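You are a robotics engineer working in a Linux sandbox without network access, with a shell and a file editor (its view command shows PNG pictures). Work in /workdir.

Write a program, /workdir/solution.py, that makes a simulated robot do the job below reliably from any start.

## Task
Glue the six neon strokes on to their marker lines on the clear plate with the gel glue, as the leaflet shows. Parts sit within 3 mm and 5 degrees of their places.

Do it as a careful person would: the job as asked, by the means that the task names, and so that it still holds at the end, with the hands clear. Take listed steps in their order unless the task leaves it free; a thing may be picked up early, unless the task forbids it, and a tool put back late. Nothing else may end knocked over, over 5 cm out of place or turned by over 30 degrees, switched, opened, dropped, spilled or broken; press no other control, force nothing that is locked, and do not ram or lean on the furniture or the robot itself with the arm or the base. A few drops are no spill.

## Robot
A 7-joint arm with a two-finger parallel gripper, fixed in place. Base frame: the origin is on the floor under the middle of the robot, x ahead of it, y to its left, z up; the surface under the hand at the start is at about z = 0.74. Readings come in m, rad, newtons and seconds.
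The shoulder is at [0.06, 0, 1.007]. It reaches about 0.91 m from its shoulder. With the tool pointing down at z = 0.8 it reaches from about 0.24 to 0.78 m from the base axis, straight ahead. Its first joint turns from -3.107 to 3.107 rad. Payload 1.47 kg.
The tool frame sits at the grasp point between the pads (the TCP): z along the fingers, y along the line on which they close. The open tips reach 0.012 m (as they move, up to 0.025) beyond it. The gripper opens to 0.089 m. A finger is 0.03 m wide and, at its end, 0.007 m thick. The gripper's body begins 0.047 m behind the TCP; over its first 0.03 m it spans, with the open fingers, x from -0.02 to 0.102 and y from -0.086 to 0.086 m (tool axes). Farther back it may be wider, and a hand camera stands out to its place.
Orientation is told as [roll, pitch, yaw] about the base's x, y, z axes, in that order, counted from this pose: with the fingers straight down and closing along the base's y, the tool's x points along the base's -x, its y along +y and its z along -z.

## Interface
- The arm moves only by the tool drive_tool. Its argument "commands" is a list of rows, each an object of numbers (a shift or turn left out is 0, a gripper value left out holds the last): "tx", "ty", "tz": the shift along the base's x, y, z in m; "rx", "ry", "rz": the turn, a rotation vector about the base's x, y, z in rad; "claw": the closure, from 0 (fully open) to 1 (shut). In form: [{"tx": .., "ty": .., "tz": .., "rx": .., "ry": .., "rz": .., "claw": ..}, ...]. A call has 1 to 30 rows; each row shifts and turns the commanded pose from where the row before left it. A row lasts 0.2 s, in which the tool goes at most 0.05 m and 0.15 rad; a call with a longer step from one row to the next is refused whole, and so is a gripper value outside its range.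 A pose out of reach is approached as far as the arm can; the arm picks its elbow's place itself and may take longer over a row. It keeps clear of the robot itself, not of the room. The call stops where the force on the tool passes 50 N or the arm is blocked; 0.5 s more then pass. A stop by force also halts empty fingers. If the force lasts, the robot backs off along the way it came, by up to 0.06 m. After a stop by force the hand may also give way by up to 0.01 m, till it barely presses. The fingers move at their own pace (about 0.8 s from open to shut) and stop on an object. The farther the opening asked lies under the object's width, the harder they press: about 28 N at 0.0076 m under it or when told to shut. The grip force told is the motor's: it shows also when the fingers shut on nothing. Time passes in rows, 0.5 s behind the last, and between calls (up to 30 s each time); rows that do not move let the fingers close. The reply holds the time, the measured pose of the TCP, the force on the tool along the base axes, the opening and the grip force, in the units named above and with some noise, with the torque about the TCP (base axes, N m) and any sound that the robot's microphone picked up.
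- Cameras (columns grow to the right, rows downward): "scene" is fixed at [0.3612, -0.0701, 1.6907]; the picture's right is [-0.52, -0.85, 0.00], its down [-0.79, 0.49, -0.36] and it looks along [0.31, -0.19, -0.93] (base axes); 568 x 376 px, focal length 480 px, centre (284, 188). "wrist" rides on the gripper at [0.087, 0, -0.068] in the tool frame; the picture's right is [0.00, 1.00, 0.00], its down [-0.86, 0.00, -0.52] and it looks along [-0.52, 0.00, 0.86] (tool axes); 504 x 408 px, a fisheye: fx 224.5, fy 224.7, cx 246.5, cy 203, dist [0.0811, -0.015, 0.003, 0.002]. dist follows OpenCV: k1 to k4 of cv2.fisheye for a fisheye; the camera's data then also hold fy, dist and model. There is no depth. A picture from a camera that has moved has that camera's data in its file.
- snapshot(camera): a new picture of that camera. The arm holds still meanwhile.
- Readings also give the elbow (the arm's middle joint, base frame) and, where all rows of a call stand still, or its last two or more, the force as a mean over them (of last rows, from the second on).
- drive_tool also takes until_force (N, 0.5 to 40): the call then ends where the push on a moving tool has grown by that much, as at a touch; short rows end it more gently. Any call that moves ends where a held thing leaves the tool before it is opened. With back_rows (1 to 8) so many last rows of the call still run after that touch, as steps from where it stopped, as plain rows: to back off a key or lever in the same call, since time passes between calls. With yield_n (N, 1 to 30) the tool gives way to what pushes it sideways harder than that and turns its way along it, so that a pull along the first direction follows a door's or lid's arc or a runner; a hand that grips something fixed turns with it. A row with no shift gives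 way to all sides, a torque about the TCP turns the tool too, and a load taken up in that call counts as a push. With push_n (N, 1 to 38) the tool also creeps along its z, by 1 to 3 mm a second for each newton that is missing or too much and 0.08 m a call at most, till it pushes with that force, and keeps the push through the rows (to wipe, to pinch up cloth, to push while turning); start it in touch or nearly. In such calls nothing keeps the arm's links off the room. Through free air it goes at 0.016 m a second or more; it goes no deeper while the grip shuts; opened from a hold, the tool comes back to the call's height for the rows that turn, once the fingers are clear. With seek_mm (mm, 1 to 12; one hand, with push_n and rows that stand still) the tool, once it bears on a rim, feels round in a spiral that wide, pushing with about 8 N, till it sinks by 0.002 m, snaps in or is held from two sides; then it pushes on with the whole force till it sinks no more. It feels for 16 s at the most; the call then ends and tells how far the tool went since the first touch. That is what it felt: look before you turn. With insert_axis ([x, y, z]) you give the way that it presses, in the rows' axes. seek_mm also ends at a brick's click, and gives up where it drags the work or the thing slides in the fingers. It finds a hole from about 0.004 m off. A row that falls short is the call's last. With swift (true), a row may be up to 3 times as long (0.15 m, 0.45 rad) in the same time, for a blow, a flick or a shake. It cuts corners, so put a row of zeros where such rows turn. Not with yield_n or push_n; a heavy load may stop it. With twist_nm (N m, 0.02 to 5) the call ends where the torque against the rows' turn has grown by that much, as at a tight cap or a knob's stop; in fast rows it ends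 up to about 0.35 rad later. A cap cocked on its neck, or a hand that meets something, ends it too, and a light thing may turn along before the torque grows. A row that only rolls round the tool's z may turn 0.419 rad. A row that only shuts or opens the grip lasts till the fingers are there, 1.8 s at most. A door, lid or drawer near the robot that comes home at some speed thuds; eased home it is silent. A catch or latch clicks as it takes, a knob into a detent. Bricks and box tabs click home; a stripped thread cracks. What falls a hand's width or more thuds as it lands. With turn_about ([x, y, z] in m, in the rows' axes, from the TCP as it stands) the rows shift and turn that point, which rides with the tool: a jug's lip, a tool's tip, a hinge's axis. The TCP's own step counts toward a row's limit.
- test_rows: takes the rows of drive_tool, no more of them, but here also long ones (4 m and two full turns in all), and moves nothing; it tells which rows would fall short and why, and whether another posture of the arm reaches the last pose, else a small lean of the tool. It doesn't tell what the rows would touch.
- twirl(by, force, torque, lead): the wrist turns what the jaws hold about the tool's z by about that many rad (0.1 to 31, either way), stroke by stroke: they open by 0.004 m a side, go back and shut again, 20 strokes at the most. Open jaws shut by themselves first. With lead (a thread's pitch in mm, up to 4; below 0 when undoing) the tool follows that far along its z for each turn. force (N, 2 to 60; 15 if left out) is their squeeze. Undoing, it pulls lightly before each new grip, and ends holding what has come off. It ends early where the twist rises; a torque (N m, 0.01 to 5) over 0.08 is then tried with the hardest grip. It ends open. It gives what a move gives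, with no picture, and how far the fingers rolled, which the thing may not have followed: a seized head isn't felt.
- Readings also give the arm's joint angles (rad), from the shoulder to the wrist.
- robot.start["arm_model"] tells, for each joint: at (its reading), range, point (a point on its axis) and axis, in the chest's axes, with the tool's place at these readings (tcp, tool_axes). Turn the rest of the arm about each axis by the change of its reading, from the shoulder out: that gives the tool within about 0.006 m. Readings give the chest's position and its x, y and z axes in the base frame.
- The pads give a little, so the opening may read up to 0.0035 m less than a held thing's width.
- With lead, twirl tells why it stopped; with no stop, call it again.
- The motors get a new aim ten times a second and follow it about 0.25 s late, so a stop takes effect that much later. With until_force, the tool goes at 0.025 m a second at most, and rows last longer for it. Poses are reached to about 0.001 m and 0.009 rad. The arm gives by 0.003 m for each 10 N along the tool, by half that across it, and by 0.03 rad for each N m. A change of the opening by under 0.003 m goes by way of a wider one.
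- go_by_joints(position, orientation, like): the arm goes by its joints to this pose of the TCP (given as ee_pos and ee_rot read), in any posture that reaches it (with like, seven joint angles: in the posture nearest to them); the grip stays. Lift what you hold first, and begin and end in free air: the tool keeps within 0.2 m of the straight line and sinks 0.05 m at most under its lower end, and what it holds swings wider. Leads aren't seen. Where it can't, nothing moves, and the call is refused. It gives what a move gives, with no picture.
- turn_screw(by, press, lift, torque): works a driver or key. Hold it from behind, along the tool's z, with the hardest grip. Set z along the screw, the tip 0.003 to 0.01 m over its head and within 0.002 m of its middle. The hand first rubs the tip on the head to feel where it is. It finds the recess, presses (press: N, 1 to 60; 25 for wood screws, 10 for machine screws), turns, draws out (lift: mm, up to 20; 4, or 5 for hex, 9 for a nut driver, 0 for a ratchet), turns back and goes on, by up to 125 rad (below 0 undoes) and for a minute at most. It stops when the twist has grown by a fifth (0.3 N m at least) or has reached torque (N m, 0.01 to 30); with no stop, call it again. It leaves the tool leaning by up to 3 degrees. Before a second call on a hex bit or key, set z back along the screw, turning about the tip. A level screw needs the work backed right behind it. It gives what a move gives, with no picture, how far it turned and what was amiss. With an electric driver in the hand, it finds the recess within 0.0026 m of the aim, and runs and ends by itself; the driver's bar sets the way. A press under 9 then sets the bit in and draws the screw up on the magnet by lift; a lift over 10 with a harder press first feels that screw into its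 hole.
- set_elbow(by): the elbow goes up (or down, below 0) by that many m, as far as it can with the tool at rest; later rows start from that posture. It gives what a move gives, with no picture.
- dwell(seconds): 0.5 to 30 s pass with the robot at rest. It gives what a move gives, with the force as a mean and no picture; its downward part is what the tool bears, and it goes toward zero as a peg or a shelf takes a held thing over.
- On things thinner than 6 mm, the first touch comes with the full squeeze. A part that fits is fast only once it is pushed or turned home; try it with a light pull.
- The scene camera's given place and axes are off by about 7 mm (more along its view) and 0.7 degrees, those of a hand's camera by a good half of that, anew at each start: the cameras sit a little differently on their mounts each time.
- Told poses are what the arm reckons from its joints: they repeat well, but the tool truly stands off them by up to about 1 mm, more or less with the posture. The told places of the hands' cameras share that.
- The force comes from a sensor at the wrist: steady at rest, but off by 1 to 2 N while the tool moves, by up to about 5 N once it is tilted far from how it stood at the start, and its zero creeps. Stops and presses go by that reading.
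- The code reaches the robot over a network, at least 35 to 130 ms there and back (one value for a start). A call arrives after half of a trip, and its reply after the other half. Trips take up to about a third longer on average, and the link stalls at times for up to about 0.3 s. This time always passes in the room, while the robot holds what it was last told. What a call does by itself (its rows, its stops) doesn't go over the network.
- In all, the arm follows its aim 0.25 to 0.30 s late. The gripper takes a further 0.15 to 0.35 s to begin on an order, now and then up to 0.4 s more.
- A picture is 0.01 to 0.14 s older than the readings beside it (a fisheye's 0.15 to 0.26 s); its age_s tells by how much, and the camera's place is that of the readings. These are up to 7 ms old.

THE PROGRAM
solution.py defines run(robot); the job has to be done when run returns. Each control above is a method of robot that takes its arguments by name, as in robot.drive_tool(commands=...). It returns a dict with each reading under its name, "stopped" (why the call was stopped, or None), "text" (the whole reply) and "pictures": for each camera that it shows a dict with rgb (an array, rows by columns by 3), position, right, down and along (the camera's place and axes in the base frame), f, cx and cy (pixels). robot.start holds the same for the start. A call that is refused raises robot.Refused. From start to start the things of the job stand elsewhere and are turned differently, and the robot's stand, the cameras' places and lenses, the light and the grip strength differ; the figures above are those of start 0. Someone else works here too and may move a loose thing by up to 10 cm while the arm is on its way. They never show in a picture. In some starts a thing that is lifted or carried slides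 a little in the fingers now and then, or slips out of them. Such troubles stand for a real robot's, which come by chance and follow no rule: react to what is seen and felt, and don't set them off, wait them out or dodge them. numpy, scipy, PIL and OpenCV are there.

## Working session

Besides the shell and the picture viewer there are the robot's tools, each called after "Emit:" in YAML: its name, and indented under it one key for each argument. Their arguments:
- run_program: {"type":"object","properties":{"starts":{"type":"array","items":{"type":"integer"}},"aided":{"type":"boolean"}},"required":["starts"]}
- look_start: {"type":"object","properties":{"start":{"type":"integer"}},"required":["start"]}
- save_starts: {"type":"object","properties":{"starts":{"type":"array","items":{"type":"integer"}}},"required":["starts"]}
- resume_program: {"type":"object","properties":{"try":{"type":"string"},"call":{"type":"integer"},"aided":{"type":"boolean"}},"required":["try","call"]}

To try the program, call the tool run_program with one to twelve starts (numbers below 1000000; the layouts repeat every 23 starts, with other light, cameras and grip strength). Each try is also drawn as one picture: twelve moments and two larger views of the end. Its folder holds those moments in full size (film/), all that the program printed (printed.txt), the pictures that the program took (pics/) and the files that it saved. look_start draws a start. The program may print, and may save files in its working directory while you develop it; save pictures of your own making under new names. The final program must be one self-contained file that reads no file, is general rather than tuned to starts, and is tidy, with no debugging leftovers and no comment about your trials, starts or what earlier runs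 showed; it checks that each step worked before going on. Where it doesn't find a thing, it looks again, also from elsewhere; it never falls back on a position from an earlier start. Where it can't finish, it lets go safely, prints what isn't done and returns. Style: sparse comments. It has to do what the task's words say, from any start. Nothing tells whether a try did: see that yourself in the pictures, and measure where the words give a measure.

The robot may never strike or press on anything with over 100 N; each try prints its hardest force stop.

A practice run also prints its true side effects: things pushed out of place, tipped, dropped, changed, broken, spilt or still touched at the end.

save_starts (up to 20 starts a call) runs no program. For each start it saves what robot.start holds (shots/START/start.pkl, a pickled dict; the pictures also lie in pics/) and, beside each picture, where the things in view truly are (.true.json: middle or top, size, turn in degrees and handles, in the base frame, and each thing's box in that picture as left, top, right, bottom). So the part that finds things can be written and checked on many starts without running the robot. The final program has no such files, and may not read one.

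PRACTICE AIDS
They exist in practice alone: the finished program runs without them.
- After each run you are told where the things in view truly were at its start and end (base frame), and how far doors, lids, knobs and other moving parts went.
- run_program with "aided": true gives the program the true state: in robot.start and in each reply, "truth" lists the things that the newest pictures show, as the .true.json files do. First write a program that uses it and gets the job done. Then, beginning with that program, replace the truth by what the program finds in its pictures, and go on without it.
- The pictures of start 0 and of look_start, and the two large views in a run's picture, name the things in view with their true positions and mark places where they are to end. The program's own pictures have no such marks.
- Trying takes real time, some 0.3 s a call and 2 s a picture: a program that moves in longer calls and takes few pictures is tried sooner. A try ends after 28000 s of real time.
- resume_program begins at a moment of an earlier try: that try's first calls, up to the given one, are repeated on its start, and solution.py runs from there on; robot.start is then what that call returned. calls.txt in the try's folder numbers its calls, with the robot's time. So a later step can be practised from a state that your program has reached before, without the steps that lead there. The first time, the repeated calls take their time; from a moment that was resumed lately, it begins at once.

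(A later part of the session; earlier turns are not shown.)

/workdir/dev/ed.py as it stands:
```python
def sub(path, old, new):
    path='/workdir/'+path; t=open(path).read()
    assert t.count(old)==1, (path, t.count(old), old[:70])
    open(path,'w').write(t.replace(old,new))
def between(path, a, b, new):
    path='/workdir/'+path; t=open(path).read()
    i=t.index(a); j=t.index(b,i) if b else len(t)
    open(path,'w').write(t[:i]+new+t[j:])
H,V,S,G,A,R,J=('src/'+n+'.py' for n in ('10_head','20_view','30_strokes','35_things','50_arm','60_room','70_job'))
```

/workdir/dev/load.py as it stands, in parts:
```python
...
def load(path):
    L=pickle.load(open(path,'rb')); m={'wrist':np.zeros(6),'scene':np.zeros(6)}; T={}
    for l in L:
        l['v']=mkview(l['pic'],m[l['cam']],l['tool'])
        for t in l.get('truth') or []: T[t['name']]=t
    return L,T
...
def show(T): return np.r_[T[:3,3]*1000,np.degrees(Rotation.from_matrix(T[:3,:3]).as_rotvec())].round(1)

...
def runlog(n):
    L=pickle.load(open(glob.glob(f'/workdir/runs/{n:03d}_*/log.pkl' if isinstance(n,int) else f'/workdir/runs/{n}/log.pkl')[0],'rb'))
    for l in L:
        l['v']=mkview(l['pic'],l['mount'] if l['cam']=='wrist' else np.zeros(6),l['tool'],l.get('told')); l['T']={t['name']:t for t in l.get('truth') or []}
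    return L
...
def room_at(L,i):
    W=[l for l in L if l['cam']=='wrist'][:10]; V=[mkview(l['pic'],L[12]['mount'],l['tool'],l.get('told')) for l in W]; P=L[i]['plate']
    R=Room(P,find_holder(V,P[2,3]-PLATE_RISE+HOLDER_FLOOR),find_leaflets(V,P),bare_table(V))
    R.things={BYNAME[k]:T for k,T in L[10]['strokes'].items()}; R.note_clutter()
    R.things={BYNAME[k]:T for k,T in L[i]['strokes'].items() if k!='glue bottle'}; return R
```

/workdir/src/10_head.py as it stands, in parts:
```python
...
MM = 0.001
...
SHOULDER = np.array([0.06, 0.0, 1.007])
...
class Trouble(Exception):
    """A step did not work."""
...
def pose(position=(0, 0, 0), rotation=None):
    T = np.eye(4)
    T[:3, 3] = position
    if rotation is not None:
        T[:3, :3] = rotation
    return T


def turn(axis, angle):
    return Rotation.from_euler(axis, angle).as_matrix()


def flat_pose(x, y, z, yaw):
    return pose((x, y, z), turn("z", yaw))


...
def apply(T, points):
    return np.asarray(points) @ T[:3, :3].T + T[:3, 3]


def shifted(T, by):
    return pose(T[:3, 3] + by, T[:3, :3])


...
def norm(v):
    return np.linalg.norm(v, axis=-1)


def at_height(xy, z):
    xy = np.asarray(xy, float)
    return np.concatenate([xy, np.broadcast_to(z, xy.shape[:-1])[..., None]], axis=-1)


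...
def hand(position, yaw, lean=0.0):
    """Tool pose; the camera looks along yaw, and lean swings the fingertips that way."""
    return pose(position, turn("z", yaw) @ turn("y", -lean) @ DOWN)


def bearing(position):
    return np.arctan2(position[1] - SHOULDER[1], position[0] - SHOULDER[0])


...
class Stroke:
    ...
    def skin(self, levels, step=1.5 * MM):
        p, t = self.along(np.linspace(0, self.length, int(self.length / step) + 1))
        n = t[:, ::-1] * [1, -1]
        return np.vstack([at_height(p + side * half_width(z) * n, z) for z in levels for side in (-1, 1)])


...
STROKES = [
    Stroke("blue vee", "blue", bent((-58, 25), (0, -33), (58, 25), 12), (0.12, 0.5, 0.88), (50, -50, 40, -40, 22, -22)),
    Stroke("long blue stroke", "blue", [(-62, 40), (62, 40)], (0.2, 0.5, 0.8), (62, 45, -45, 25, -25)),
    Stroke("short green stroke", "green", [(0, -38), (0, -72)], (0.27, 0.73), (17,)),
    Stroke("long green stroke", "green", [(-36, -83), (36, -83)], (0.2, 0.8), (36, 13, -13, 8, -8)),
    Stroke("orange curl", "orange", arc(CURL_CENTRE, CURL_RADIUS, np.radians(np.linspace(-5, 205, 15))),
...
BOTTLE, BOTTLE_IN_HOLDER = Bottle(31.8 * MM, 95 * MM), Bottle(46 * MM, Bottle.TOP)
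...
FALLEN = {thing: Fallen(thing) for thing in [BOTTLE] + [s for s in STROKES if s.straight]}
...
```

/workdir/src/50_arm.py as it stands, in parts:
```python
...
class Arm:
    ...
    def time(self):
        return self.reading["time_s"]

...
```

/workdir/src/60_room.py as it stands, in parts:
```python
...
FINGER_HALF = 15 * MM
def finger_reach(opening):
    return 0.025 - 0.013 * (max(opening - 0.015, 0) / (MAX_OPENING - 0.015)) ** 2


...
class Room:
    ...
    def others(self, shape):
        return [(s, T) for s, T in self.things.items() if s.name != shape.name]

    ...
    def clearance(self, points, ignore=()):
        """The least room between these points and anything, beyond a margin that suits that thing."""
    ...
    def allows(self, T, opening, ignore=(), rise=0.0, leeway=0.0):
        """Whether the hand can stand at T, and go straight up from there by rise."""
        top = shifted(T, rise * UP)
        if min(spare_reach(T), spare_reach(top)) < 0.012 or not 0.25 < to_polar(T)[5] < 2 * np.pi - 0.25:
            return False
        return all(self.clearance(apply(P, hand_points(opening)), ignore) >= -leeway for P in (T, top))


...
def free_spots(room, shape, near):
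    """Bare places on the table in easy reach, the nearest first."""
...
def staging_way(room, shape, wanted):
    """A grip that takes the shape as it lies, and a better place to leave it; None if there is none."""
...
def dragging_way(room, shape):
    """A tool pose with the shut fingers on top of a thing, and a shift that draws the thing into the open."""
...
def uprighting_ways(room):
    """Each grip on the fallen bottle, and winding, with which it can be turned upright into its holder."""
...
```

```bash
cd /workdir; cat src/30_strokes.py src/35_things.py; cat dev/exp_drag.py
```

```text
# ---------------------------------------------------------------- finding coloured things

TINTS = {"blue": (-0.45, 0.65), "green": (-0.62, -0.08), "pink": (0.52, 0.1), "orange": (0.5, -0.8),
         "yellow": (0.13, -1.3)}


def colour_mask(view, colour, closing):
    tint = np.array(TINTS[colour])
    along, across = (view.chroma @ w / (tint @ tint) for w in (tint, tint[::-1] * [1, -1]))
    mask = (along > 0.42) & (np.abs(across) < 0.1 + 0.22 * along)
    return cv2.morphologyEx(mask.astype(np.uint8), cv2.MORPH_CLOSE, np.ones((closing, closing), np.uint8))


def trace(view, contour):
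    """Outline pixels moved to the middle of their colour step, and which may be a hiding thing's edge."""
    way = (np.roll(contour, -2, 0) - np.roll(contour, 2, 0))[:, ::-1] * [-1, 1]
    way = way / (norm(way)[:, None] + 1e-6)
    pixels = (contour[:, None] + way[:, None] * np.arange(-1.5, 4.1, 0.5)[:, None]).astype(np.float32)
    profile = cv2.remap(view.rgb.astype(np.float32), pixels[..., 0], pixels[..., 1], cv2.INTER_LINEAR)
    apart = norm(profile - profile[:, -1:])
    apart /= apart[:, :7].max(1, keepdims=True) + 1e-6
    reach = np.clip(0.5 * np.clip(2 * apart[:, 1:] - 0.5, 0, 1).sum(1) - 1.25, -0.5, 2.5)
    light = profile.max(2) / view.table_light
    doubtful = (light[:, -3:].min(1) < 0.3) | (light[:, 4:].min(1) < np.minimum(0.25, 0.7 * light[:, 0]))
    doubtful |= np.any((contour < 3) | (contour > view.size - 4), axis=1)
    return contour + way * np.where(doubtful, 0, reach)[:, None], doubtful


def contours(mask):
    found = cv2.findContours(mask, cv2.RETR_EXTERNAL, cv2.CHAIN_APPROX_NONE)[0]
    return [c[:, 0] for c in found if cv2.contourArea(c) >= 10]


class Outline:
    """The edge of some coloured spots in one picture, for fitting a shape to."""

    def __init__(self, view, mask, spots):
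        pixels, doubtful = (np.concatenate(a) for a in zip(*(trace(view, c) for c in spots)))
        every = len(pixels) // 250 + 1
        self.view, self.mask, self.origin = view, mask, view.camera[:3, 3]
        self.rays, self.doubtful = view.rays(pixels[::every]), doubtful[::every]

    def gaps(self, shape, T):
        return shape.gaps(apply(inverse(T), self.origin), self.rays @ T[:3, :3])

    def keep(self, chosen):
        self.rays, self.doubtful = self.rays[chosen], self.doubtful[chosen]

    def agreement(self, shape, T):
        """0 to 1: the share of the outline that lies on the shape's, times that of the shape in colour."""
        allowed = 0.5 * MM + 0.8 * norm(T[:3, 3] - self.origin) / self.view.focal[0]
        on_edge = np.abs(self.gaps(shape, T)[~self.doubtful]) < allowed
        core = self.view.project(apply(T, shape.core))
        coloured = self.view.sample(self.mask, core) > 0
        lit = self.view.sample(self.view.shade, core) > 0.3
        return on_edge.sum() / (len(on_edge) + 1) * coloured.sum() / max((coloured | lit).sum(), 1)


def fit(shape, outlines, start, spread, pivot=np.eye(4)):
    """The best pose near start; spread tells how far it may be shifted and turned in the pivot's frame."""
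    free, doubtful = np.flatnonzero(spread), np.concatenate([o.doubtful for o in outlines])
    weight = np.sqrt(max(len(doubtful) / len(outlines) / 60, 1))

    def place(x):
        step = np.zeros(6)
        step[free] = x[1:] * np.asarray(spread)[free]
        return start @ pivot @ nudge(step) @ inverse(pivot)

    def misfit(x):
        T = place(x)
        gaps = np.concatenate([o.gaps(shape, T) for o in outlines]) / MM - 0.3 * x[0]
        gaps = np.where(doubtful, np.maximum(gaps - 0.3, 0), gaps)
        return np.r_[gaps / (0.25 + gaps ** 2) ** 0.25 * 2, weight * x]

    return place(least_squares(misfit, np.zeros(len(free) + 1), xtol=1e-3, ftol=1e-3, max_nfev=25).x)


ANYHOW = (0.02, 0.02, 0.02, 0.5, 0.5, 0.5)
ASKEW = (0.02, 0.02, 0.01, 0.1, 0.1, 0.5)
SLOPING = (0.02, 0.02, 0.01, 0, 0.15, 0.5)
ON_LEVEL = (0.02, 0.02, 0, 0, 0, 0.5)
UPRIGHT = (0.01, 0.01, 0, 0, 0, 0)
SAGGED = (0.1 * MM, 0.4 * MM, 0.01, 0.004, 0, 0.01)
SWUNG = (1 * MM, 0.4 * MM, 0.01, 0.004, 0.1, 0)


def sightings(shape, view, z):
    """(score, pose) for each spot that could be this shape, standing at height z."""
    mask, found = colour_mask(view, shape.colour, 3), []
    for spot in contours(mask):
        points = view.on_level(spot[::len(spot) // 100 + 1], z + shape.core[:, 2].mean())[:, :2]
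        middle = points.mean(0)
        if norm(middle - SHOULDER[:2]) > 1.0 or not shape.could_cover(points - middle):
            continue
        outline = Outline(view, mask, [spot])
        T = fit(shape, [outline], flat_pose(*middle, z, shape.rough_yaw(points - middle)), ON_LEVEL)
        found.append((outline.agreement(shape, T) * (1 - outline.doubtful.mean()), T))
    return found


def find(shape, views, z):
    """Where the pictures agree that the shape stands, or None."""
    seen = [s for view in views for s in sightings(shape, view, z) if s[0] > 0.5]

    def support(sighting):
        return sum(score ** 4 for score, T in seen if norm(T[:3, 3] - sighting[1][:3, 3]) < 8 * MM) + sighting[0]

    best = max(seen, key=support, default=None)
    return best[1] if best and support(best) > 1.2 else None


def outline_near(shape, view, T, others):
    """The outline of the shape's colour around T, less that of look-alikes; None if there is none."""
    mask = colour_mask(view, shape.colour, 7)
    core = cKDTree(view.project(apply(T, shape.core)))
    spots = [c for c in contours(mask) if core.query(c)[0].min() < 40]
    if not spots:
        return None
    outline = Outline(view, mask, spots)
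    for other, place in others:
        if other.colour == shape.colour:
            outline.keep(outline.gaps(other, place) > 1.5 * MM)
    return outline


def refit(shape, views, start, spread, others=(), pivot=np.eye(4)):
    """(agreement, pose) of a shape that is expected near start; others are look-alikes with their poses."""
    outlines, T = [o for o in (outline_near(shape, view, start, others) for view in views) if o], start
    for limit in (12 * MM, 4 * MM):
        for outline in outlines:
            outline.keep(outline.gaps(shape, T) < limit)
        outlines = [o for o in outlines if (~o.doubtful).sum() >= 12]
        if len(outlines) < min(len(views), 2):
            return 0.0, start
        T = fit(shape, outlines, start if limit > 5 * MM else T, spread, pivot)
        if isinstance(shape, Stroke) and not isinstance(shape, Tumbled):
            for o in outlines:
                o.doubtful |= shape.on_cut_end(apply(inverse(T), o.origin), o.rays @ T[:3, :3])
    return np.mean([o.agreement(shape, T) for o in outlines]), T


def mismatch(stroke, view, T, others):
    """The area (pixels) where the picture belies the stroke's pose: its colour outside it, or none inside."""
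    corners = view.project(apply(T, stroke.skin([0.0, HEIGHT], 5 * MM)))
    low, high = (np.clip(c, 0, view.size - 1).astype(int) for c in (corners.min(0) - 25, corners.max(0) + 25))
    pixels = np.stack(np.meshgrid(*(np.arange(a, b + 1, 2) for a, b in zip(low, high))), axis=-1)
    rays, window = view.rays(pixels.reshape(-1, 2)), (pixels[..., 1], pixels[..., 0])

    def gaps(shape, place):
        return shape.gaps(apply(inverse(place), view.camera[:3, 3]), rays @ place[:3, :3]).reshape(pixels.shape[:2])

    gap, coloured = gaps(stroke, T), colour_mask(view, stroke.colour, 9)[window] > 0
    spots = cv2.connectedComponents(coloured.astype(np.uint8))[1]
    extra = np.isin(spots, spots[coloured & (gap < 0)]) & (gap > 2 * MM)
    for other, place in others:
        if other.colour == stroke.colour:
            extra &= gaps(other, place) > 2.5 * MM
    missing = (gap < -1.5 * MM) & ~coloured & (view.shade[window] > 0.45)
    return 4 * int(cv2.morphologyEx((extra | missing).astype(np.uint8), cv2.MORPH_OPEN, np.ones((2, 2))).sum())


def pinch_of(shape, in_hand):
    """The frame, in the thing's own, in which it can sag and swing between the pads."""
    tool = inverse(in_hand)
    spot = shape.core[norm(shape.core - apply(tool, (0, 0, 0.015))).argmin()]
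    return flat_pose(*spot, np.arctan2(-tool[0, 1], tool[1, 1]))
# ---------------------------------------------------------------- finding the other things

LEAFLET_WIDTH, LEAFLET_HEIGHT, LEAFLET_SLOPE = 0.42, 0.265, 0.625
CELL = 4 * MM


def find_holder(views, z):
    """The holder's floor, where the sight lines to the bottle in it cross; None if that is not seen."""
    T = find(BOTTLE_IN_HOLDER, views, z)
    if T is None:
        return None
    rows, offsets = [np.eye(2) / 20], [np.zeros(2)]
    for view in views:
        score, seen = refit(BOTTLE_IN_HOLDER, [view], T, UPRIGHT)
        sight = seen[:2, 3] - view.camera[:2, 3]
        if score > 0.7:
            rows.append(np.array([sight[::-1] * [1, -1], sight / 6]) / (sight @ sight))
            offsets.append(rows[-1] @ (seen - T)[:2, 3])
    return pose(T[:3, 3] + at_height(np.linalg.lstsq(np.vstack(rows), np.concatenate(offsets), rcond=None)[0], 0))


def colour_signs(views, colour):
    """Pictures that are 1 where this colour shows, and -1 where the bare table does."""
    masks = [colour_mask(v, colour, 3).astype(np.float32) for v in views]
    return [mask - v.plain * (1 - cv2.dilate(mask, np.ones((5, 5)))) * past_the_hand([v])
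            for v, mask in zip(views, masks)]


def rough_poses(shape, views, room, near, radius):
    """The likeliest places in this circle where the pictures show the shape's colour and none of them sees through."""
    signs = colour_signs(views, shape.colour)
    half, cells = int(norm(shape.spine).max() / CELL) + 8, area_grid(CELL, 0)[..., :2]
    searched = (room.bare & (norm(cells - SHOULDER[:2]) < 0.87) & (norm(cells - near[:2]) < radius)
                & ~room.on_look_alike(shape, cells))

    def drawn(yaw, width):
        image = np.zeros((2 * half + 1,) * 2, np.float32)
        p = apply(flat_pose(0, 0, 0, yaw), shape.core)[:, 1::-1] / CELL + half
        return cv2.polylines(image, [np.int32(p * 16)], False, 1.0, width, shift=4) / image.sum()

    best = np.zeros((3, *searched.shape))
    for z in room.table + np.array([5, 12, 19, 26]) * MM:
        votes = sum(v.warp(sign, at_height(cells, z)) for v, sign in zip(views, signs)).clip(0) * searched
        for yaw in np.radians(np.arange(0, 180 if shape.straight else 360, 6)):
            scores = cv2.filter2D(votes, -1, drawn(yaw, int(2 * shape.half / CELL) - 1) - drawn(yaw, 12) / 2)
            best = np.where(scores > best[0], np.broadcast_arrays(scores, z - shape.height / 2, yaw), best)
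    for _ in range(4):
        cell = np.unravel_index(best[0].argmax(), searched.shape)
        score, z, yaw = best[:, cell[0], cell[1]]
        if score > 0.4:
            yield flat_pose(*cells[cell], z, yaw)
        best[0] *= norm(cells - cells[cell]) > 0.06


def rough_attitudes(shape, views, room, near):
    """The likeliest poses of a stroke that has tumbled near this place."""
    signs = [cv2.GaussianBlur(sign, (0, 0), 2) for sign in colour_signs(views, shape.colour)]

    def votes(points):
        return np.mean([v.sample(sign, v.project(points)) for v, sign in zip(views, signs)], axis=0)

    reach = norm(shape.spine).max() + 0.015
    block = np.mgrid[-reach:reach:3 * MM, -reach:reach:3 * MM, 0:reach + 0.015:3 * MM].reshape(3, -1).T
    block = block + (*near[:2], room.table)
    weights = (votes(block) - 0.4).clip(0) * ~room.on_look_alike(shape, block) + 1e-9
    middle = weights @ block / weights.sum()
    poses = [pose(middle, R) @ pose(-shape.core.mean(0)) for R in Rotation.random(2000, random_state=0).as_matrix()]
    scores = votes(np.array([apply(T, shape.hull[:, :] * [1, 1, 0.5] + HEIGHT / 4 * UP) for T in poses])).mean(1)
    return [poses[k] for k in np.argsort(-scores)[:2]]


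def facing(fallen, views, T):
    """T, turned end for end if the edges of the bottle's nozzle, or the gloss on a stroke's round side, say so."""
    def strip(P, view, image, x, y, z):
        return view.warp(image, apply(P, at_height(np.stack(np.meshgrid(x, y), axis=-1), z)))

    def nozzle(P, view):
        shade = strip(P, view, view.shade, fallen.length / 2 + np.arange(8, 27, 2) * MM,
                      np.arange(-6, 6.1, 0.5) * MM, fallen.half)
        off_the_lines = cv2.erode(shade, np.ones((9, 1)))[1:] > 0.4
        return np.median((np.minimum(np.abs(np.diff(np.log(shade + 0.05), axis=0)), 0.05) * off_the_lines).sum(0))

    def gloss(P, view):
        face = strip(P, view, view.rgb.astype(np.float32), np.linspace(-0.4, 0.4, 25) * fallen.length,
                     np.arange(1.5, 6.6, 0.5) * MM, fallen.height)
        across = np.log(face.mean(1) + 8).mean(1)
        return (2 * across[2:-2] - across[:-4] - across[4:]).max()

    sign = nozzle if fallen.thing is BOTTLE else gloss
    dbg("facing", [np.array([sign(P, view) for view in views]) for P in (T, T @ flat_pose(0, 0, 0, np.pi))])  # dbg
    return max((T, T @ flat_pose(0, 0, 0, np.pi)), key=lambda P: sum(sign(P, view) for view in views))


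def gloss_on_top(stroke, view, T):
    """How much a thin bright line stands out along the stroke's top."""
    p, t = stroke.along(np.arange(3 * MM, stroke.length - 2 * MM, MM))
    angles = np.radians(np.arange(-70, 71, 10))
    normals = at_height(t[:, None, ::-1] * [1, -1] * np.sin(angles)[:, None], np.cos(angles))
    points = apply(T, at_height(p, HEIGHT - HALF_WIDTH)[:, None] + HALF_WIDTH * normals)
    sights = view.camera[:3, 3] - points
    faced = (normals @ T[:3, :3].T * sights).sum(-1) > 0.5 * norm(sights)
    light = np.log(cv2.blur(view.warp(view.rgb.mean(2, dtype=np.float32), points), (1, 7)) + 1)
    ridge = (light[:, 1:-1] - (light[:, :-2] + light[:, 2:]) / 2) * (faced[:, :-2] & faced[:, 2:])
    return np.percentile(ridge.max(1), 75)


def right_way_up(stroke, views, room, T):
    """The stroke's shape and pose, T or its twin: the round top is glossy, and shows in the outline."""
    tumbled, others = TUMBLED[stroke], room.others(stroke)

    def evidence(P):
        outlines = filter(None, (outline_near(tumbled, view, P, others) for view in views))
        gaps = np.concatenate([[0.0]] + [o.gaps(tumbled, P)[~o.doubtful] / MM for o in outlines])
        gaps = gaps[np.abs(gaps) < 2]
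        gloss = np.mean([gloss_on_top(stroke, view, P) for view in views]) - 0.043 if tilt_of(P) < 0.35 else 0
        dbg("twin", round(np.degrees(tilt_of(P))), round(gloss, 3), round(np.abs(gaps - np.median(gaps)).mean(), 3), "h", round((apply(P, stroke.core)[:, 2].mean() - room.table) * 1000 - 8, 1))  # dbg
        return 10 * gloss - np.abs(gaps - np.median(gaps)).mean()

    T = max((refit(tumbled, views, P, ANYHOW, others)[1] for P in (T, T @ tumbled.twin)), key=evidence)
    return (stroke, refit(stroke, views, T, ASKEW, others)[1]) if tilt_of(T) < 0.35 else (tumbled, T)


def make_out(thing, views, room, near, radius):
    """(agreement, shape, pose) of a thing that may stand askew, lie on its side or have tumbled."""
    fallen, best = FALLEN.get(thing), (0.0, None, None)
    places = list(rough_poses(fallen or thing, views, room, near, radius))

    def guesses():
        for rough in places:
            yield (fallen, rough, SLOPING) if fallen else (thing, rough, ASKEW)
            if fallen and thing is not BOTTLE:
                yield thing, rough @ pose(-HALF_WIDTH * UP) @ inverse(thing.holds[0][0]), ASKEW
        for rough in places[:2]:
            if thing is not BOTTLE and best[0] < 0.85:
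                yield from ((TUMBLED[thing], T, ANYHOW) for T in rough_attitudes(TUMBLED[thing], views, room, rough[:3, 3]))

    for shape, start, spread in guesses():
        score, T = refit(shape, views, start, spread, room.others(thing))
        score -= 0.05 * isinstance(shape, Tumbled)
        if score > best[0] and room.on_look_alike(thing, apply(T, shape.core)).mean() < 0.5:
            best = score, shape, T
    dbg("made out", thing.name, round(best[0], 2), type(best[1]).__name__, best[1] and show(best[2]), best[1] and round(np.degrees(tilt_of(best[2]))))  # dbg
    return best


def past_the_hand(views):
    """1 at the pixels that the hand leaves free in these wrist pictures."""
    hidden = np.percentile([v.shade for v in views], 80, axis=0) < 0.4
    hidden[int(0.84 * len(hidden)):] = True
    return cv2.erode((~hidden).astype(np.float32), np.ones((9, 9)), borderValue=0)


def bare_table(views):
    """Which cells of area_grid some picture shows to be bare table."""
    grid, free = area_grid(CELL, TABLE_Z), past_the_hand(views)
    bare = [v.warp(free * v.plain, grid) > 0.5 for v in views]
    return np.any(bare, axis=0)


def find_leaflets(views, plate):
    """Poses of the leaflets' lower edges: where print on a leaning plane agrees between the pictures."""
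    free = past_the_hand(views)
    images = [np.dstack([np.log(v.shade + 0.1), free]) for v in views]
    xs, ys = plate[0, 3] + np.arange(0.1, 0.4, CELL), plate[1, 3] + np.arange(-0.8, 0.8, CELL)
    y, h = np.meshgrid(ys, np.arange(0.03, 0.2, CELL))

    def likeness(x):
        marks = []
        for view, image in zip(views, images):
            face = view.warp(image, np.stack([x + h * LEAFLET_SLOPE, y, TABLE_Z + h], axis=-1))
            soft = cv2.GaussianBlur(face, (0, 0), 2)
            marks.append(np.tanh(8 * (face[..., 0] - soft[..., 0])) * (soft[..., 1] > 0.97))
        return (np.sum(marks, 0) ** 2 - np.square(marks).sum(0)).mean(0)

    ridge = np.array([likeness(x) for x in xs], np.float32)
    ridge = np.clip(ridge - cv2.blur(ridge, (1, 11)), -0.3, 0.3)
    half, yaws, scores = int(LEAFLET_WIDTH / 2 / CELL), np.radians(np.arange(-15, 16)), []
    for yaw in yaws:
        edge = np.zeros((2 * half + 1,) * 2, np.float32)
        ends = half + np.outer([-1, 1], [np.cos(yaw), -np.sin(yaw)]) * half
        cv2.polylines(edge, [np.int32(ends * 16)], False, 1.0, shift=4)
        scores.append(cv2.filter2D(ridge, -1, edge / edge.sum(), borderType=cv2.BORDER_CONSTANT))
    scores, found = np.array(scores), []
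    while scores.max() > 0.09:
        k, i, j = np.unravel_index(scores.argmax(), scores.shape)
        found.append(flat_pose(xs[i], ys[j], TABLE_Z, yaws[k]))
        scores[:, :, max(j - 2 * half, 0):j + 2 * half] = 0
    return found
import traceback
def truth_of(job, thing):
    for cam in ('wrist', 'scene'):
        t = [t for t in job.arm.robot.snapshot(camera=cam)['truth'] if t['name'] == TN[thing.name]]
        if t: return t[0]['tilt'], t[0]['centre'], t[0]['yaw']
def run(robot):
    job = Job(robot); dbg_start(job); job.survey(0); arm, room = job.arm, job.room
    try:
        for k in (4, 3, 0):
            s = STROKES[k]; dbg('BEFORE', truth_of(job, s)); job.drag(s); dbg('AFTER', truth_of(job, s))
        grip, winding = next(bottle_ways(room, [room.plate[:3, 3]]))
        job.take_bottle(grip, winding); job.arm.move(job.off_the_holder()); job.release(0.06); arm.wait(3); job.put_away()
        for n in range(2):
            f = job.locate(BOTTLE); dbg('BEFORE', truth_of(job, BOTTLE)); job.drag(f); dbg('AFTER', truth_of(job, BOTTLE))
    except Exception as e: dbg('ERROR', traceback.format_exc()[-700:])
    dbg_end(job)
```

```bash
cd /workdir; cat dev/t66.py; cat dev/load.py | head -60; cat dev/dbg.py
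```

```text
exec(open('/workdir/dev/load.py').read())
import sys,time
dbg=lambda *a:None
rng=np.random.default_rng(0)
L=runlog('037_start104'); R=room_at(L,120); s=STROKES[5]; R.forget(s); T=pickle.load(open('/tmp/h104.pkl','rb'))[3]; R.things[TUMBLED[s]]=T
print(len(list(pinches(R,TUMBLED[s],0.0))))
for f in (turning_way,dragging_way):
    try: w=f(R,TUMBLED[s]); print(f.__name__,show(w[1]) if f is turning_way else (show(w[0]),w[1]))
    except Trouble as e: print(e)
for d,i in (('037_start104',100),('037_start102',50),('037_start107',50),('037_start108',50)):
    L=runlog(d); R0=room_at(L,i); R0.bottle_home=False; res={}
    for sh in (FALLEN[BOTTLE],STROKES[4]):
        R0.bottle_home=sh is not FALLEN[BOTTLE]
        n=0
        while n<25:
            p=R0.plate[:3,3]+[rng.uniform(.08,.25),rng.uniform(-.35,.25),0]; p[2]=R0.table
            T=flat_pose(*p,rng.uniform(0,6.28)); R=copy(R0); R.things=dict(R0.others(sh))
            if R.clearance(apply(T,sh.skin([6*MM]) if sh in STROKES else at_height(np.vstack([sh.spine+[0,k*sh.half] for k in (-1,1)]),6*MM)))<-.004: continue
            R.things[sh]=T; n+=1; t=time.time()
            try: staging_way(R,sh,[]); k='grip'
            except Trouble:
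                try: dragging_way(R,sh); k='drag'
                except Trouble: k='none'; print('  none',sh.name,show(T)[[0,1,5]],round(norm(p[:2]-SHOULDER[:2]),3))
            res[sh.name,k]=res.get((sh.name,k),0)+1
    print(d,R0.plate[:2,3].round(2),res)
import glob,pickle,numpy as np
for f in sorted(glob.glob('/workdir/src/*.py')): exec(compile(open(f).read(),f,'exec'))
np.set_printoptions(precision=2,suppress=True,linewidth=170)
def load(path):
    L=pickle.load(open(path,'rb')); m={'wrist':np.zeros(6),'scene':np.zeros(6)}; T={}
    for l in L:
        l['v']=mkview(l['pic'],m[l['cam']],l['tool'])
        for t in l.get('truth') or []: T[t['name']]=t
    return L,T
TN=dict(zip([s.name for s in STROKES],['blue neon vee','long blue neon stroke','short green neon stroke','long green neon stroke','orange neon curl','pink neon hook']))
def true_pose(s,t):
    c=np.array(t.get('middle',t.get('centre'))); yaw=np.radians(t['turn'] if 'turn' in t else t['yaw'])
    k=s.skin([0.0])[:,:2]; bb=(k.min(0)+k.max(0))/2
    return flat_pose(c[0],c[1],c[2]-0.008,yaw)@pose(at_height(-bb,0))
def survey(n):
    L,T=load(glob.glob(f'/workdir/runs/01[56]_start{n}/log.pkl')[0])
    W=[l['v'] for l in L if l['cam']=='wrist']
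    p=T['marked clear plate']; c=p.get('middle',p.get('centre'))
    P=calibrate(W,flat_pose(c[0],c[1],.747,-np.pi/2),True)
    return L,T,P
def tile(v,s,S,extra=(),size=250,outline=None):
    px=v.project(apply(S,s.core)); c=(px.min(0)+px.max(0))/2; h=max((px.max(0)-px.min(0)).max()/2+24,22); k=size/2/h
    M=np.array([[k,0,size/2-k*c[0]],[0,k,size/2-k*c[1]]]); im=cv2.warpAffine(v.rgb[...,::-1].copy(),M,(size,size),flags=cv2.INTER_CUBIC)
    g=np.stack(np.meshgrid(np.arange(size),np.arange(size)),-1).reshape(-1,2); g=(g-M[:,2])/k
    for X,col in [(S,(0,0,255))]+[(e,(0,255,255)) for e in extra]:
        m=(s.gaps(apply(inverse(X),v.camera[:3,3]),v.rays(g)@X[:3,:3])<0).reshape(size,size).astype(np.uint8)
        cv2.drawContours(im,cv2.findContours(m,cv2.RETR_LIST,cv2.CHAIN_APPROX_NONE)[0],-1,col,1)
    if outline is not None:
        for q in outline: cv2.circle(im,tuple(np.int32(q*k+M[:,2]+.5)),1,(255,255,255),-1)
    return im[::-1,::-1].copy()
def sheet(tiles,cols=6,path='/tmp/a.png'):
    while len(tiles)%cols: tiles.append(tiles[0]*0)
    cv2.imwrite(path,np.vstack([np.hstack(tiles[k:k+cols]) for k in range(0,len(tiles),cols)]))
import json
from PIL import Image
def picview(f,mount,C):
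    d=json.load(open(f[:-4]+'.json')); d['rgb']=np.array(Image.open(f).convert('RGB')); v=mkview(d,mount,None); v.tool=v.told@inverse(C); return v
def show(T): return np.r_[T[:3,3]*1000,np.degrees(Rotation.from_matrix(T[:3,:3]).as_rotvec())].round(1)

def make_room(n):
    L,T,P=survey(n); W=[l['v'] for l in L if l['cam']=='wrist']
    R=Room(P,find(BOTTLE_IN_HOLDER,W,.752),find_leaflets(W,P),bare_table(W))
    for s in STROKES: R.things[s]=true_pose(s,T[TN[s.name]])
    R.note_clutter(); return R
BYNAME={s.name:s for s in STROKES+[BOTTLE]}
def runlog(n):
    L=pickle.load(open(glob.glob(f'/workdir/runs/{n:03d}_*/log.pkl' if isinstance(n,int) else f'/workdir/runs/{n}/log.pkl')[0],'rb'))
    for l in L:
        l['v']=mkview(l['pic'],l['mount'] if l['cam']=='wrist' else np.zeros(6),l['tool'],l.get('told')); l['T']={t['name']:t for t in l.get('truth') or []}
    return L
def recal(d,dz=0):
    import re
    L=runlog(d); level=float(re.search(r'level ([\d.]+)',open(f'/workdir/runs/{d}/out.txt').read())[1])+dz
    W=[l for l in L if l['cam']=='wrist']; m=W[10]['mount'].copy(); M=inverse(W[0]['tool'])@W[0]['v'].told
    for l in W: l['v']=mkview(l['pic'],m,l['tool']); l['v'].told=l['tool']@M
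    P=W[10]['plate'].copy(); P[2,3]=level
    return L,calibrate([l['v'] for l in W[:10]],P,True)
def centre(s,T):
    k=s.skin([0.0])[:,:2]; return apply(T,np.r_[(k.min(0)+k.max(0))/2,.008])
def cases(*kinds):
import pickle
DBG = dict(log=[], out=[], truth={}, job=None)
TN = dict(zip([s.name for s in STROKES] + ['glue bottle'], ['blue neon vee', 'long blue neon stroke', 'short green neon stroke', 'long green neon stroke', 'orange neon curl', 'pink neon hook', 'gel glue bottle']))
np.set_printoptions(precision=2, suppress=True, linewidth=170)
def show(T): return np.r_[T[:3, 3] * 1000, np.degrees(Rotation.from_matrix(T[:3, :3]).as_rotvec())].round(1)
def dbg(*a):
    line = f"{DBG['job'].arm.time:6.1f} p{len(DBG['log']) - 1} " + ' '.join(map(str, a))
    DBG['out'].append(line); open('out.txt', 'a').write(line + '\n')
def dbg_start(job): DBG.update(job=job, log=[], out=[], truth={})
def dbg_look(arm, camera):
    r = arm.robot.snapshot(camera=camera); job = DBG['job']
    DBG['truth'] = {t['name']: t for t in r.get('truth') or []}
    DBG['log'].append(dict(cam=camera, pic=r['pictures'][camera], tool=arm.tool, told=arm.view(r['pictures'][camera], camera).told, opening=arm.opening, truth=r.get('truth'), time=arm.time, mount=arm.mounts['wrist'].copy(),
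        held=job.held and job.held.name, in_hand=job.in_hand, plate=job.room and job.room.plate, strokes=job.room and {s.name: T for s, T in job.room.things.items()}))
    return arm.view(r['pictures'][camera], camera)
def dbg_err(thing, T):
    t = {t['name']: t for t in DBG['job'].arm.reading.get('truth') or []}.get(TN[thing.name]) and DBG['truth'].get(TN[thing.name]) or DBG['truth'].get(TN[thing.name])
    if not t: return ''
    if isinstance(thing, Fallen): return f"err {((apply(T @ thing.upright, (0, 0, .0485 if thing.thing is BOTTLE else .008)) - t['centre']) * 1000).round(1)} tilt {t['tilt']}"
    if isinstance(thing, Tumbled): return f"err {((apply(T, (thing.hull.min(0) + thing.hull.max(0)) / 2) - t['centre']) * 1000).round(1)} tilt {t['tilt']} / {np.degrees(tilt_of(T)):.0f}"
    if thing is BOTTLE: return f"err {((apply(T, (0, 0, .0485)) - t['centre']) * 1000).round(1)} tilt {t['tilt']}"
    k = thing.skin([0.0])[:, :2]; c = apply(T, np.r_[(k.min(0) + k.max(0)) / 2, .008])
    dy = np.degrees(wrap(yaw_of(T) - np.radians(t['yaw']))); dy = (dy + 90) % 180 - 90 if thing.straight else dy
    return f"err {((c - t['centre']) * 1000).round(1)} {dy:.0f} tilt {t['tilt']}"
def dbg_survey(job, views):
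    dbg('survey', show(job.room.plate), 'found', len(job.room.things), 'leaflets', [show(l)[[0, 1, 5]].tolist() for l in job.room.leaflets], 'mount', job.arm.mounts['wrist'] * 1000)
def dbg_end(job):
    pickle.dump(DBG['log'], open('log.pkl', 'wb'))
def dbg_true(stroke):
    t, p = DBG['truth'].get(TN[stroke.name]), DBG['truth'].get('marked clear plate')
    if not t or not p: return ''
    k = stroke.skin([0.0])[:, :2]; c = apply(flat_pose(*p['centre'], np.radians(p['yaw'])) @ stroke.home, np.r_[(k.min(0) + k.max(0)) / 2, .01])
    return f"TRUE {((t['centre'] - c) * 1000).round(1)} {t['yaw'] - p['yaw']} tilt {t['tilt']}"
```

```bash
cd /workdir; cp -r src bak/src_1224_0100; python3 - <<'E'
exec(open('/workdir/dev/ed.py').read())
between(R,'def dragging_way(room, shape):','def uprighting_ways(room):','''def raking_way(room, shape):
    """A tool pose with the shut fingertips behind a thing, and a shift that rakes the thing into the open."""
    core = apply(room.things[shape], shape.core)
    middle = core.mean(0)
    way = (next(free_spots(room, shape, middle), SHOULDER) - middle) * [1, 1, 0]
    spots = core[np.argsort(norm(core - middle))][::len(core) // 6]
    for rise, angle in product((3 * MM, shape.height - 4 * MM), (0, 0.4, -0.4, 0.8, -0.8, 1.2, -1.2, 1.6, -1.6)):
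        ahead = turn("z", angle) @ way / norm(way)
        gaps = [room.clearance(core + run * ahead, [shape]) for run in np.arange(0, 0.07, 0.01)]
        if min(gaps) < min(gaps[0], 2 * MM) - 0.5 * MM:
            continue
        for spot, behind, lean, winding in product(spots, (0.012, 0.02, 0.03), (0.3, 0.6, 0.9), (0, 0.6, -0.6)):
            tip = at_height(spot[:2], room.table + rise) - behind * ahead
            tool = hand(tip, bearing(tip) + np.pi + winding, -lean) @ pose((FINGER_HALF, 0, -finger_reach(0)))
            shift = (behind + 0.04) * ahead
            if room.allows(tool, 0.0, rise=0.025) and room.allows(shifted(tool, shift), 0.0, [shape], 0.025):
                return tool, shift
    raise Trouble(f"the {shape.name} lies where the hand cannot get at it")


''')
E
cat > dev/t66.py <<'E'
exec(open('/workdir/dev/load.py').read())
import sys,time
dbg=lambda *a:None
rng=np.random.default_rng(0)
for d,i in (('037_start104',100),('037_start102',50),('037_start107',50),('037_start108',50)):
    L=runlog(d); R0=room_at(L,i); res={}
    for sh in (FALLEN[BOTTLE],STROKES[4],FALLEN[STROKES[1]]):
        R0.bottle_home=sh is not FALLEN[BOTTLE]
        n=0
        while n<40:
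            p=R0.plate[:3,3]+[rng.uniform(.08,.25),rng.uniform(-.35,.25),0]; p[2]=R0.table
            T=flat_pose(*p,rng.uniform(0,6.28)); R=copy(R0); R.things=dict(R0.others(sh))
            if R.clearance(apply(T,sh.skin([6*MM]) if sh in STROKES else at_height(np.vstack([sh.spine+[0,k*sh.half] for k in (-1,1)]),6*MM)))<-.004: continue
            R.things[sh]=T; n+=1; t=time.time()
            if staging_way(R,sh,[]): k='grip'
            else:
                try: w=raking_way(R,sh); k='rake'; print('  rake',sh.name,show(T)[[0,1,5]],show(w[0])[:3],w[1]*1000,round(time.time()-t,1))
                except Trouble: k='none'; print('  none',sh.name,show(T)[[0,1,5]],round(norm(p[:2]-SHOULDER[:2]),3),round(time.time()-t,1))
            res[sh.name[:6],k]=res.get((sh.name[:6],k),0)+1
    print(d,R0.plate[:2,3].round(2),[show(l)[[0,1,5]] for l in R0.leaflets],res)
E
time python3 dev/t66.py | cut -c1-220
```

```text
  rake glue bottle [886.3  75.2  95.8] [896.1  74.9 788.7] [-59.97  -1.73   0.  ] 0.5
  none glue bottle [912.9  76.5 -90.8] 0.856 0.4
  none glue bottle [ 847.2 -475.1  -82. ] 0.919 0.4
  none orange curl [ 809.6 -376.3  140.9] 0.839 0.6
  none orange curl [ 844.8 -471.6 -103.5] 0.916 0.3
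  none orange curl [ 817.5 -357.6  -22.5] 0.838 0.6
  rake orange curl [ 766.1 -476.   116.2] [ 751.  -507.5  770.3] [-0.26 70.    0.  ] 0.2
  none orange curl [ 839.8 -343.   -80.2] 0.852 0.3
  none orange curl [ 830.9 -323.9   56.2] 0.836 0.4
  none orange curl [915.2  59.7 -14.3] 0.857 0.4
  rake orange curl [ 774.3 -470.7  156.1] [ 754.6 -492.8  770.3] [20.92 56.23  0.  ] 0.2
  none orange curl [ 837.1 -362.1  -79.4] 0.857 0.3
  rake long blue stroke [ 813.7 -195.    77.9] [ 789.1 -270.   770.3] [10.44 69.22  0.  ] 0.1
  none long blue stroke [ 764.4 -129.8  -95.2] 0.716 2.4
  rake long blue stroke [803.9  55.   95.6] [827.5  50.8 771.3] [-54.37  25.37   0.  ] 0.0
  rake long blue stroke [814.2 -53.8  83.1] [ 811.5 -128.2  771.3] [ 6.82 69.67  0.  ] 0.1
  rake long blue stroke [810.5  70.2 -89.6] [836.3  64.3 771.3] [-56.83  19.23   0.  ] 0.0
  none long blue stroke [ 814.8 -332.8  105.9] 0.825 0.2
  rake long blue stroke [ 775.4 -426.4  -94.8] [ 785.7 -431.8  770.3] [-59.97   1.93   0.  ] 0.0
  none long blue stroke [ 815.5 -374.6  -85.8] 0.843 0.3
  rake long blue stroke [781.1  -9.7  97.8] [807.8 -32.5 771.3] [-46.23  52.56   0.  ] 0.0
  rake long blue stroke [792.1 -15.3 -87.5] [798.4 -89.8 771.3] [ 3.23 59.91  0.  ] 0.1
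  none long blue stroke [ 829.9 -283.4  -95.8] 0.82 0.2
  rake long blue stroke [ 752.4 -411.9   58. ] [ 769.2 -419.1  772.1] [-54.77  24.49   0.  ] 0.0
  none long blue stroke [ 786.1 -400.9   45.1] 0.829 0.4
  none long blue stroke [ 845.9 -364.2  -84.1] 0.866 0.1
  none long blue stroke [ 827.6 -451.5  -68.7] 0.891 0.2
037_start104 [ 0.67 -0.13] [array([ 850. , -204.9,    3. ]), array([862. , 463.1,  -1. ])] {('glue b', 'grip'): 37, ('glue b', 'rake'): 1, ('glue b', 'none'): 2, ('orange', 'grip'): 31, ('orange', 'none'): 7, ('orange', 
  none glue bottle [ 779.7 -517.    85. ] 0.886 0.4
  rake glue bottle [ 745.3 -471.5   51. ] [ 756.4 -475.6  788.4] [-69.69  -6.54   0.  ] 0.5
  none glue bottle [ 803.1 -521.1 -142.8] 0.908 0.4
  rake glue bottle [ 752.6 -479.7 -131. ] [ 759.3 -498.8  788.4] [-66.29  22.47   0.  ] 0.4
  none orange curl [ 782.2 -524.7 -138.1] 0.893 0.3
  none orange curl [ 814.7 -480.5   51. ] 0.895 0.2
  none orange curl [ 813.  -507.6  -67.5] 0.908 0.3
  none orange curl [ 818.6 -481.8 -105.5] 0.899 0.2
  none orange curl [ 778.1 -441.1  -46.8] 0.843 0.5
  none orange curl [ 795.4 -521.8   69.9] 0.902 0.3
  none orange curl [ 787.1 -478.1  -49.1] 0.87 0.3
  none orange curl [ 782.8 -486.9  114.9] 0.872 0.3
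  none orange curl [ 816.2 -500.7  -58.4] 0.907 0.2
  none orange curl [ 803.3 -524.2   -6.9] 0.91 0.2
  none long blue stroke [ 724.4 -444.2  146. ] 0.799 0.7
  none long blue stroke [ 801.2 -477.6  -11.3] 0.882 0.3
  rake long blue stroke [ 689.5 -456.7  -79. ] [ 699.  -459.4  770. ] [-59.4    8.49   0.  ] 0.1
  none long blue stroke [ 810.6 -515.7 -134.4] 0.911 0.2
  rake long blue stroke [ 704.8 -491.4   63.3] [ 713.8 -496.2  770. ] [-57.87  15.84   0.  ] 0.0
  rake long blue stroke [ 680.5 -411.1  136.4] [ 728.4 -466.   770. ] [-44.1   40.68   0.  ] 0.3
  none long blue stroke [ 796.8 -469.9   14.1] 0.874 0.2
  rake long blue stroke [ 722.7 -510.5   78.3] [ 735.5 -496.9  770. ] [-57.03  18.65   0.  ] 0.1
  rake long blue stroke [ 724.9 -523.9   21.7] [ 731.4 -531.3  771. ] [-43.57  41.25   0.  ] 0.2
  none long blue stroke [ 804.3 -524.   126.3] 0.91 0.1
  rake long blue stroke [ 711.2 -321.1   94.4] [ 702.  -242.8  770. ] [  0.76 -70.     0.  ] 0.2
037_start102 [ 0.57 -0.18] [array([ 721. , -183.1,    2. ]), array([757. , 276.9,  -2. ])] {('glue b', 'grip'): 36, ('glue b', 'none'): 2, ('glue b', 'rake'): 2, ('orange', 'grip'): 30, ('orange', 'none'): 10, ('long b',
  none glue bottle [ 798.8 -545.5 -126.9] 0.918 0.3
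  rake glue bottle [ 741.6 -549.4 -122.4] [ 759.  -510.   788.2] [-40.38 -32.76   0.  ] 0.4
  rake glue bottle [ 728.6 -562.3   16.1] [ 689.2 -591.9  788.2] [15.05 68.36  0.  ] 0.4
  none orange curl [ 738.5 -572.8  -56. ] 0.888 0.3
  none orange curl [ 787.3 -499.1   14.7] 0.882 0.2
  none orange curl [ 722.5 -541.1  -12.1] 0.855 0.5
  none orange curl [ 728.7 -498.9   96.1] 0.834 0.5
  none orange curl [ 772.  -539.4  -35.8] 0.893 0.2
  none orange curl [ 720.3 -482.5  -34. ] 0.818 0.8
  none orange curl [ 716.8 -493.3 -139.9] 0.821 0.7
  none long blue stroke [ 727.1 -410.4   64.8] 0.783 0.4
  rake long blue stroke [ 672.8 -529.8   85.5] [ 687.  -511.6  769.8] [-57.01 -40.61   0.  ] 0.1
  rake long blue stroke [ 698.5 -524.   131.6] [ 677.6 -481.2  769.8] [-47.43 -36.75   0.  ] 0.2
  rake long blue stroke [ 658.7 -555.3   31.2] [ 676.5 -560.1  771.6] [-57.26  17.92   0.  ] 0.0
  rake long blue stroke [ 660.2 -551.8 -167.7] [ 639.8 -569.3  771.6] [-67.14  19.8    0.  ] 0.1
  none long blue stroke [ 701.7 -557.3   54. ] 0.85 0.4
  none long blue stroke [ 729.4 -531.   116.4] 0.854 0.5
  none long blue stroke [ 815.  -536.4  121.9] 0.926 0.1
  rake long blue stroke [ 706.4 -567.7 -179.8] [ 659.3 -585.5  769.8] [-53.78  44.81   0.  ] 0.1
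  none long blue stroke [ 796.5 -529.9  146.4] 0.907 0.1
  none long blue stroke [ 756.1 -571.5 -166. ] 0.901 0.2
  none long blue stroke [ 759.8 -501.3  -73.6] 0.861 0.4
  none long blue stroke [ 786.8 -496.9  -27.2] 0.88 0.1
  rake long blue stroke [ 714.6 -539.6  101. ] [ 718.8 -517.7  770.8] [-49.14 -34.43   0.  ] 0.4
  rake long blue stroke [ 746.  -374.1  -87.1] [ 742.3 -295.7  769.8] [ -8.76 -69.45   0.  ] 0.1
  rake long blue stroke [ 717.6 -416.6 -110.4] [ 735.1 -339.5  769.8] [ -6.11 -51.64   0.  ] 0.1
  none long blue stroke [ 806.5 -538.1 -149.9] 0.92 0.1
  rake long blue stroke [ 660.3 -539.5   91.7] [ 665.4 -563.8  770.8] [-35.81  60.15   0.  ] 0.4
037_start107 [ 0.57 -0.23] [array([ 760.8, -238.5,    1. ]), array([760.8, 257.5, -12. ])] {('glue b', 'grip'): 37, ('glue b', 'none'): 1, ('glue b', 'rake'): 2, ('orange', 'grip'): 33, ('orange', 'none'): 7, ('long b', 
  rake glue bottle [ 843.  -380.6  -30.1] [ 847.5 -357.5  788.9] [-65.4  -24.97   0.  ] 0.4
  rake glue bottle [ 869.7 -375.7 -170.2] [ 840.4 -348.5  788.9] [-23.89 -65.8    0.  ] 0.4
  none orange curl [ 858.9 -390.7  -79.3] 0.889 0.3
  none orange curl [ 835.2 -338.3  143.9] 0.846 0.5
  none orange curl [ 865.1 -387.5   44.6] 0.894 0.2
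  none orange curl [ 862.8 -351.7  -80. ] 0.876 0.2
  rake orange curl [ 779.3 -351.1  -80.8] [ 810.  -356.3  770.5] [-69.96   2.3    0.  ] 0.2
  rake orange curl [ 815.1 -399.3   64.6] [ 779.  -420.5  770.5] [38.83 58.25  0.  ] 0.3
  none orange curl [ 779.5 -314.2  109.1] 0.785 0.6
  none orange curl [ 785.7 -323.9  139.1] 0.795 0.5
  rake orange curl [ 819.9 -420.7   36.5] [ 813.7 -419.7  779.5] [-33.41 -49.84   0.  ] 0.4
  none orange curl [ 864.7 -360.9  116.9] 0.882 0.2
  rake long blue stroke [ 769.  -209.2   86.1] [ 770.4 -128.1  772.3] [  1.86 -69.98   0.  ] 0.1
  none long blue stroke [ 847.1 -355.7  145.7] 0.864 0.3
  rake long blue stroke [ 776.7 -396.5  -68.7] [ 798.7 -413.1  770.5] [-63.83  28.73   0.  ] 0.1
  none long blue stroke [ 856.9 -414.7  -11.1] 0.898 0.2
  rake long blue stroke [ 735.6 -408.1 -134. ] [ 763.2 -399.9  772.3] [-67.89 -17.04   0.  ] 0.0
  none long blue stroke [ 801.4 -364.6   31.8] 0.826 0.3
  none long blue stroke [ 869.  -390.1 -145.1] 0.898 0.2
  none long blue stroke [ 702.9 -372.5   53.8] 0.743 0.5
  none long blue stroke [ 855.5 -350.7   17.9] 0.869 0.2
  none long blue stroke [ 784.1 -313.9  -66. ] 0.789 0.3
  none long blue stroke [ 743.3 -311.7  160.4] 0.751 1.0
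  none long blue stroke [ 823.9 -408.3 -103.3] 0.866 0.2
037_start108 [ 0.62 -0.08] [array([813. , -66.7,   0. ]), array([817. , 509.3,   0. ])] {('glue b', 'grip'): 38, ('glue b', 'rake'): 2, ('orange', 'grip'): 30, ('orange', 'none'): 7, ('orange', 'rake'): 3, ('long b', 'ra
real	1m27.293s
user	1m26.992s
sys	0m0.336s
```

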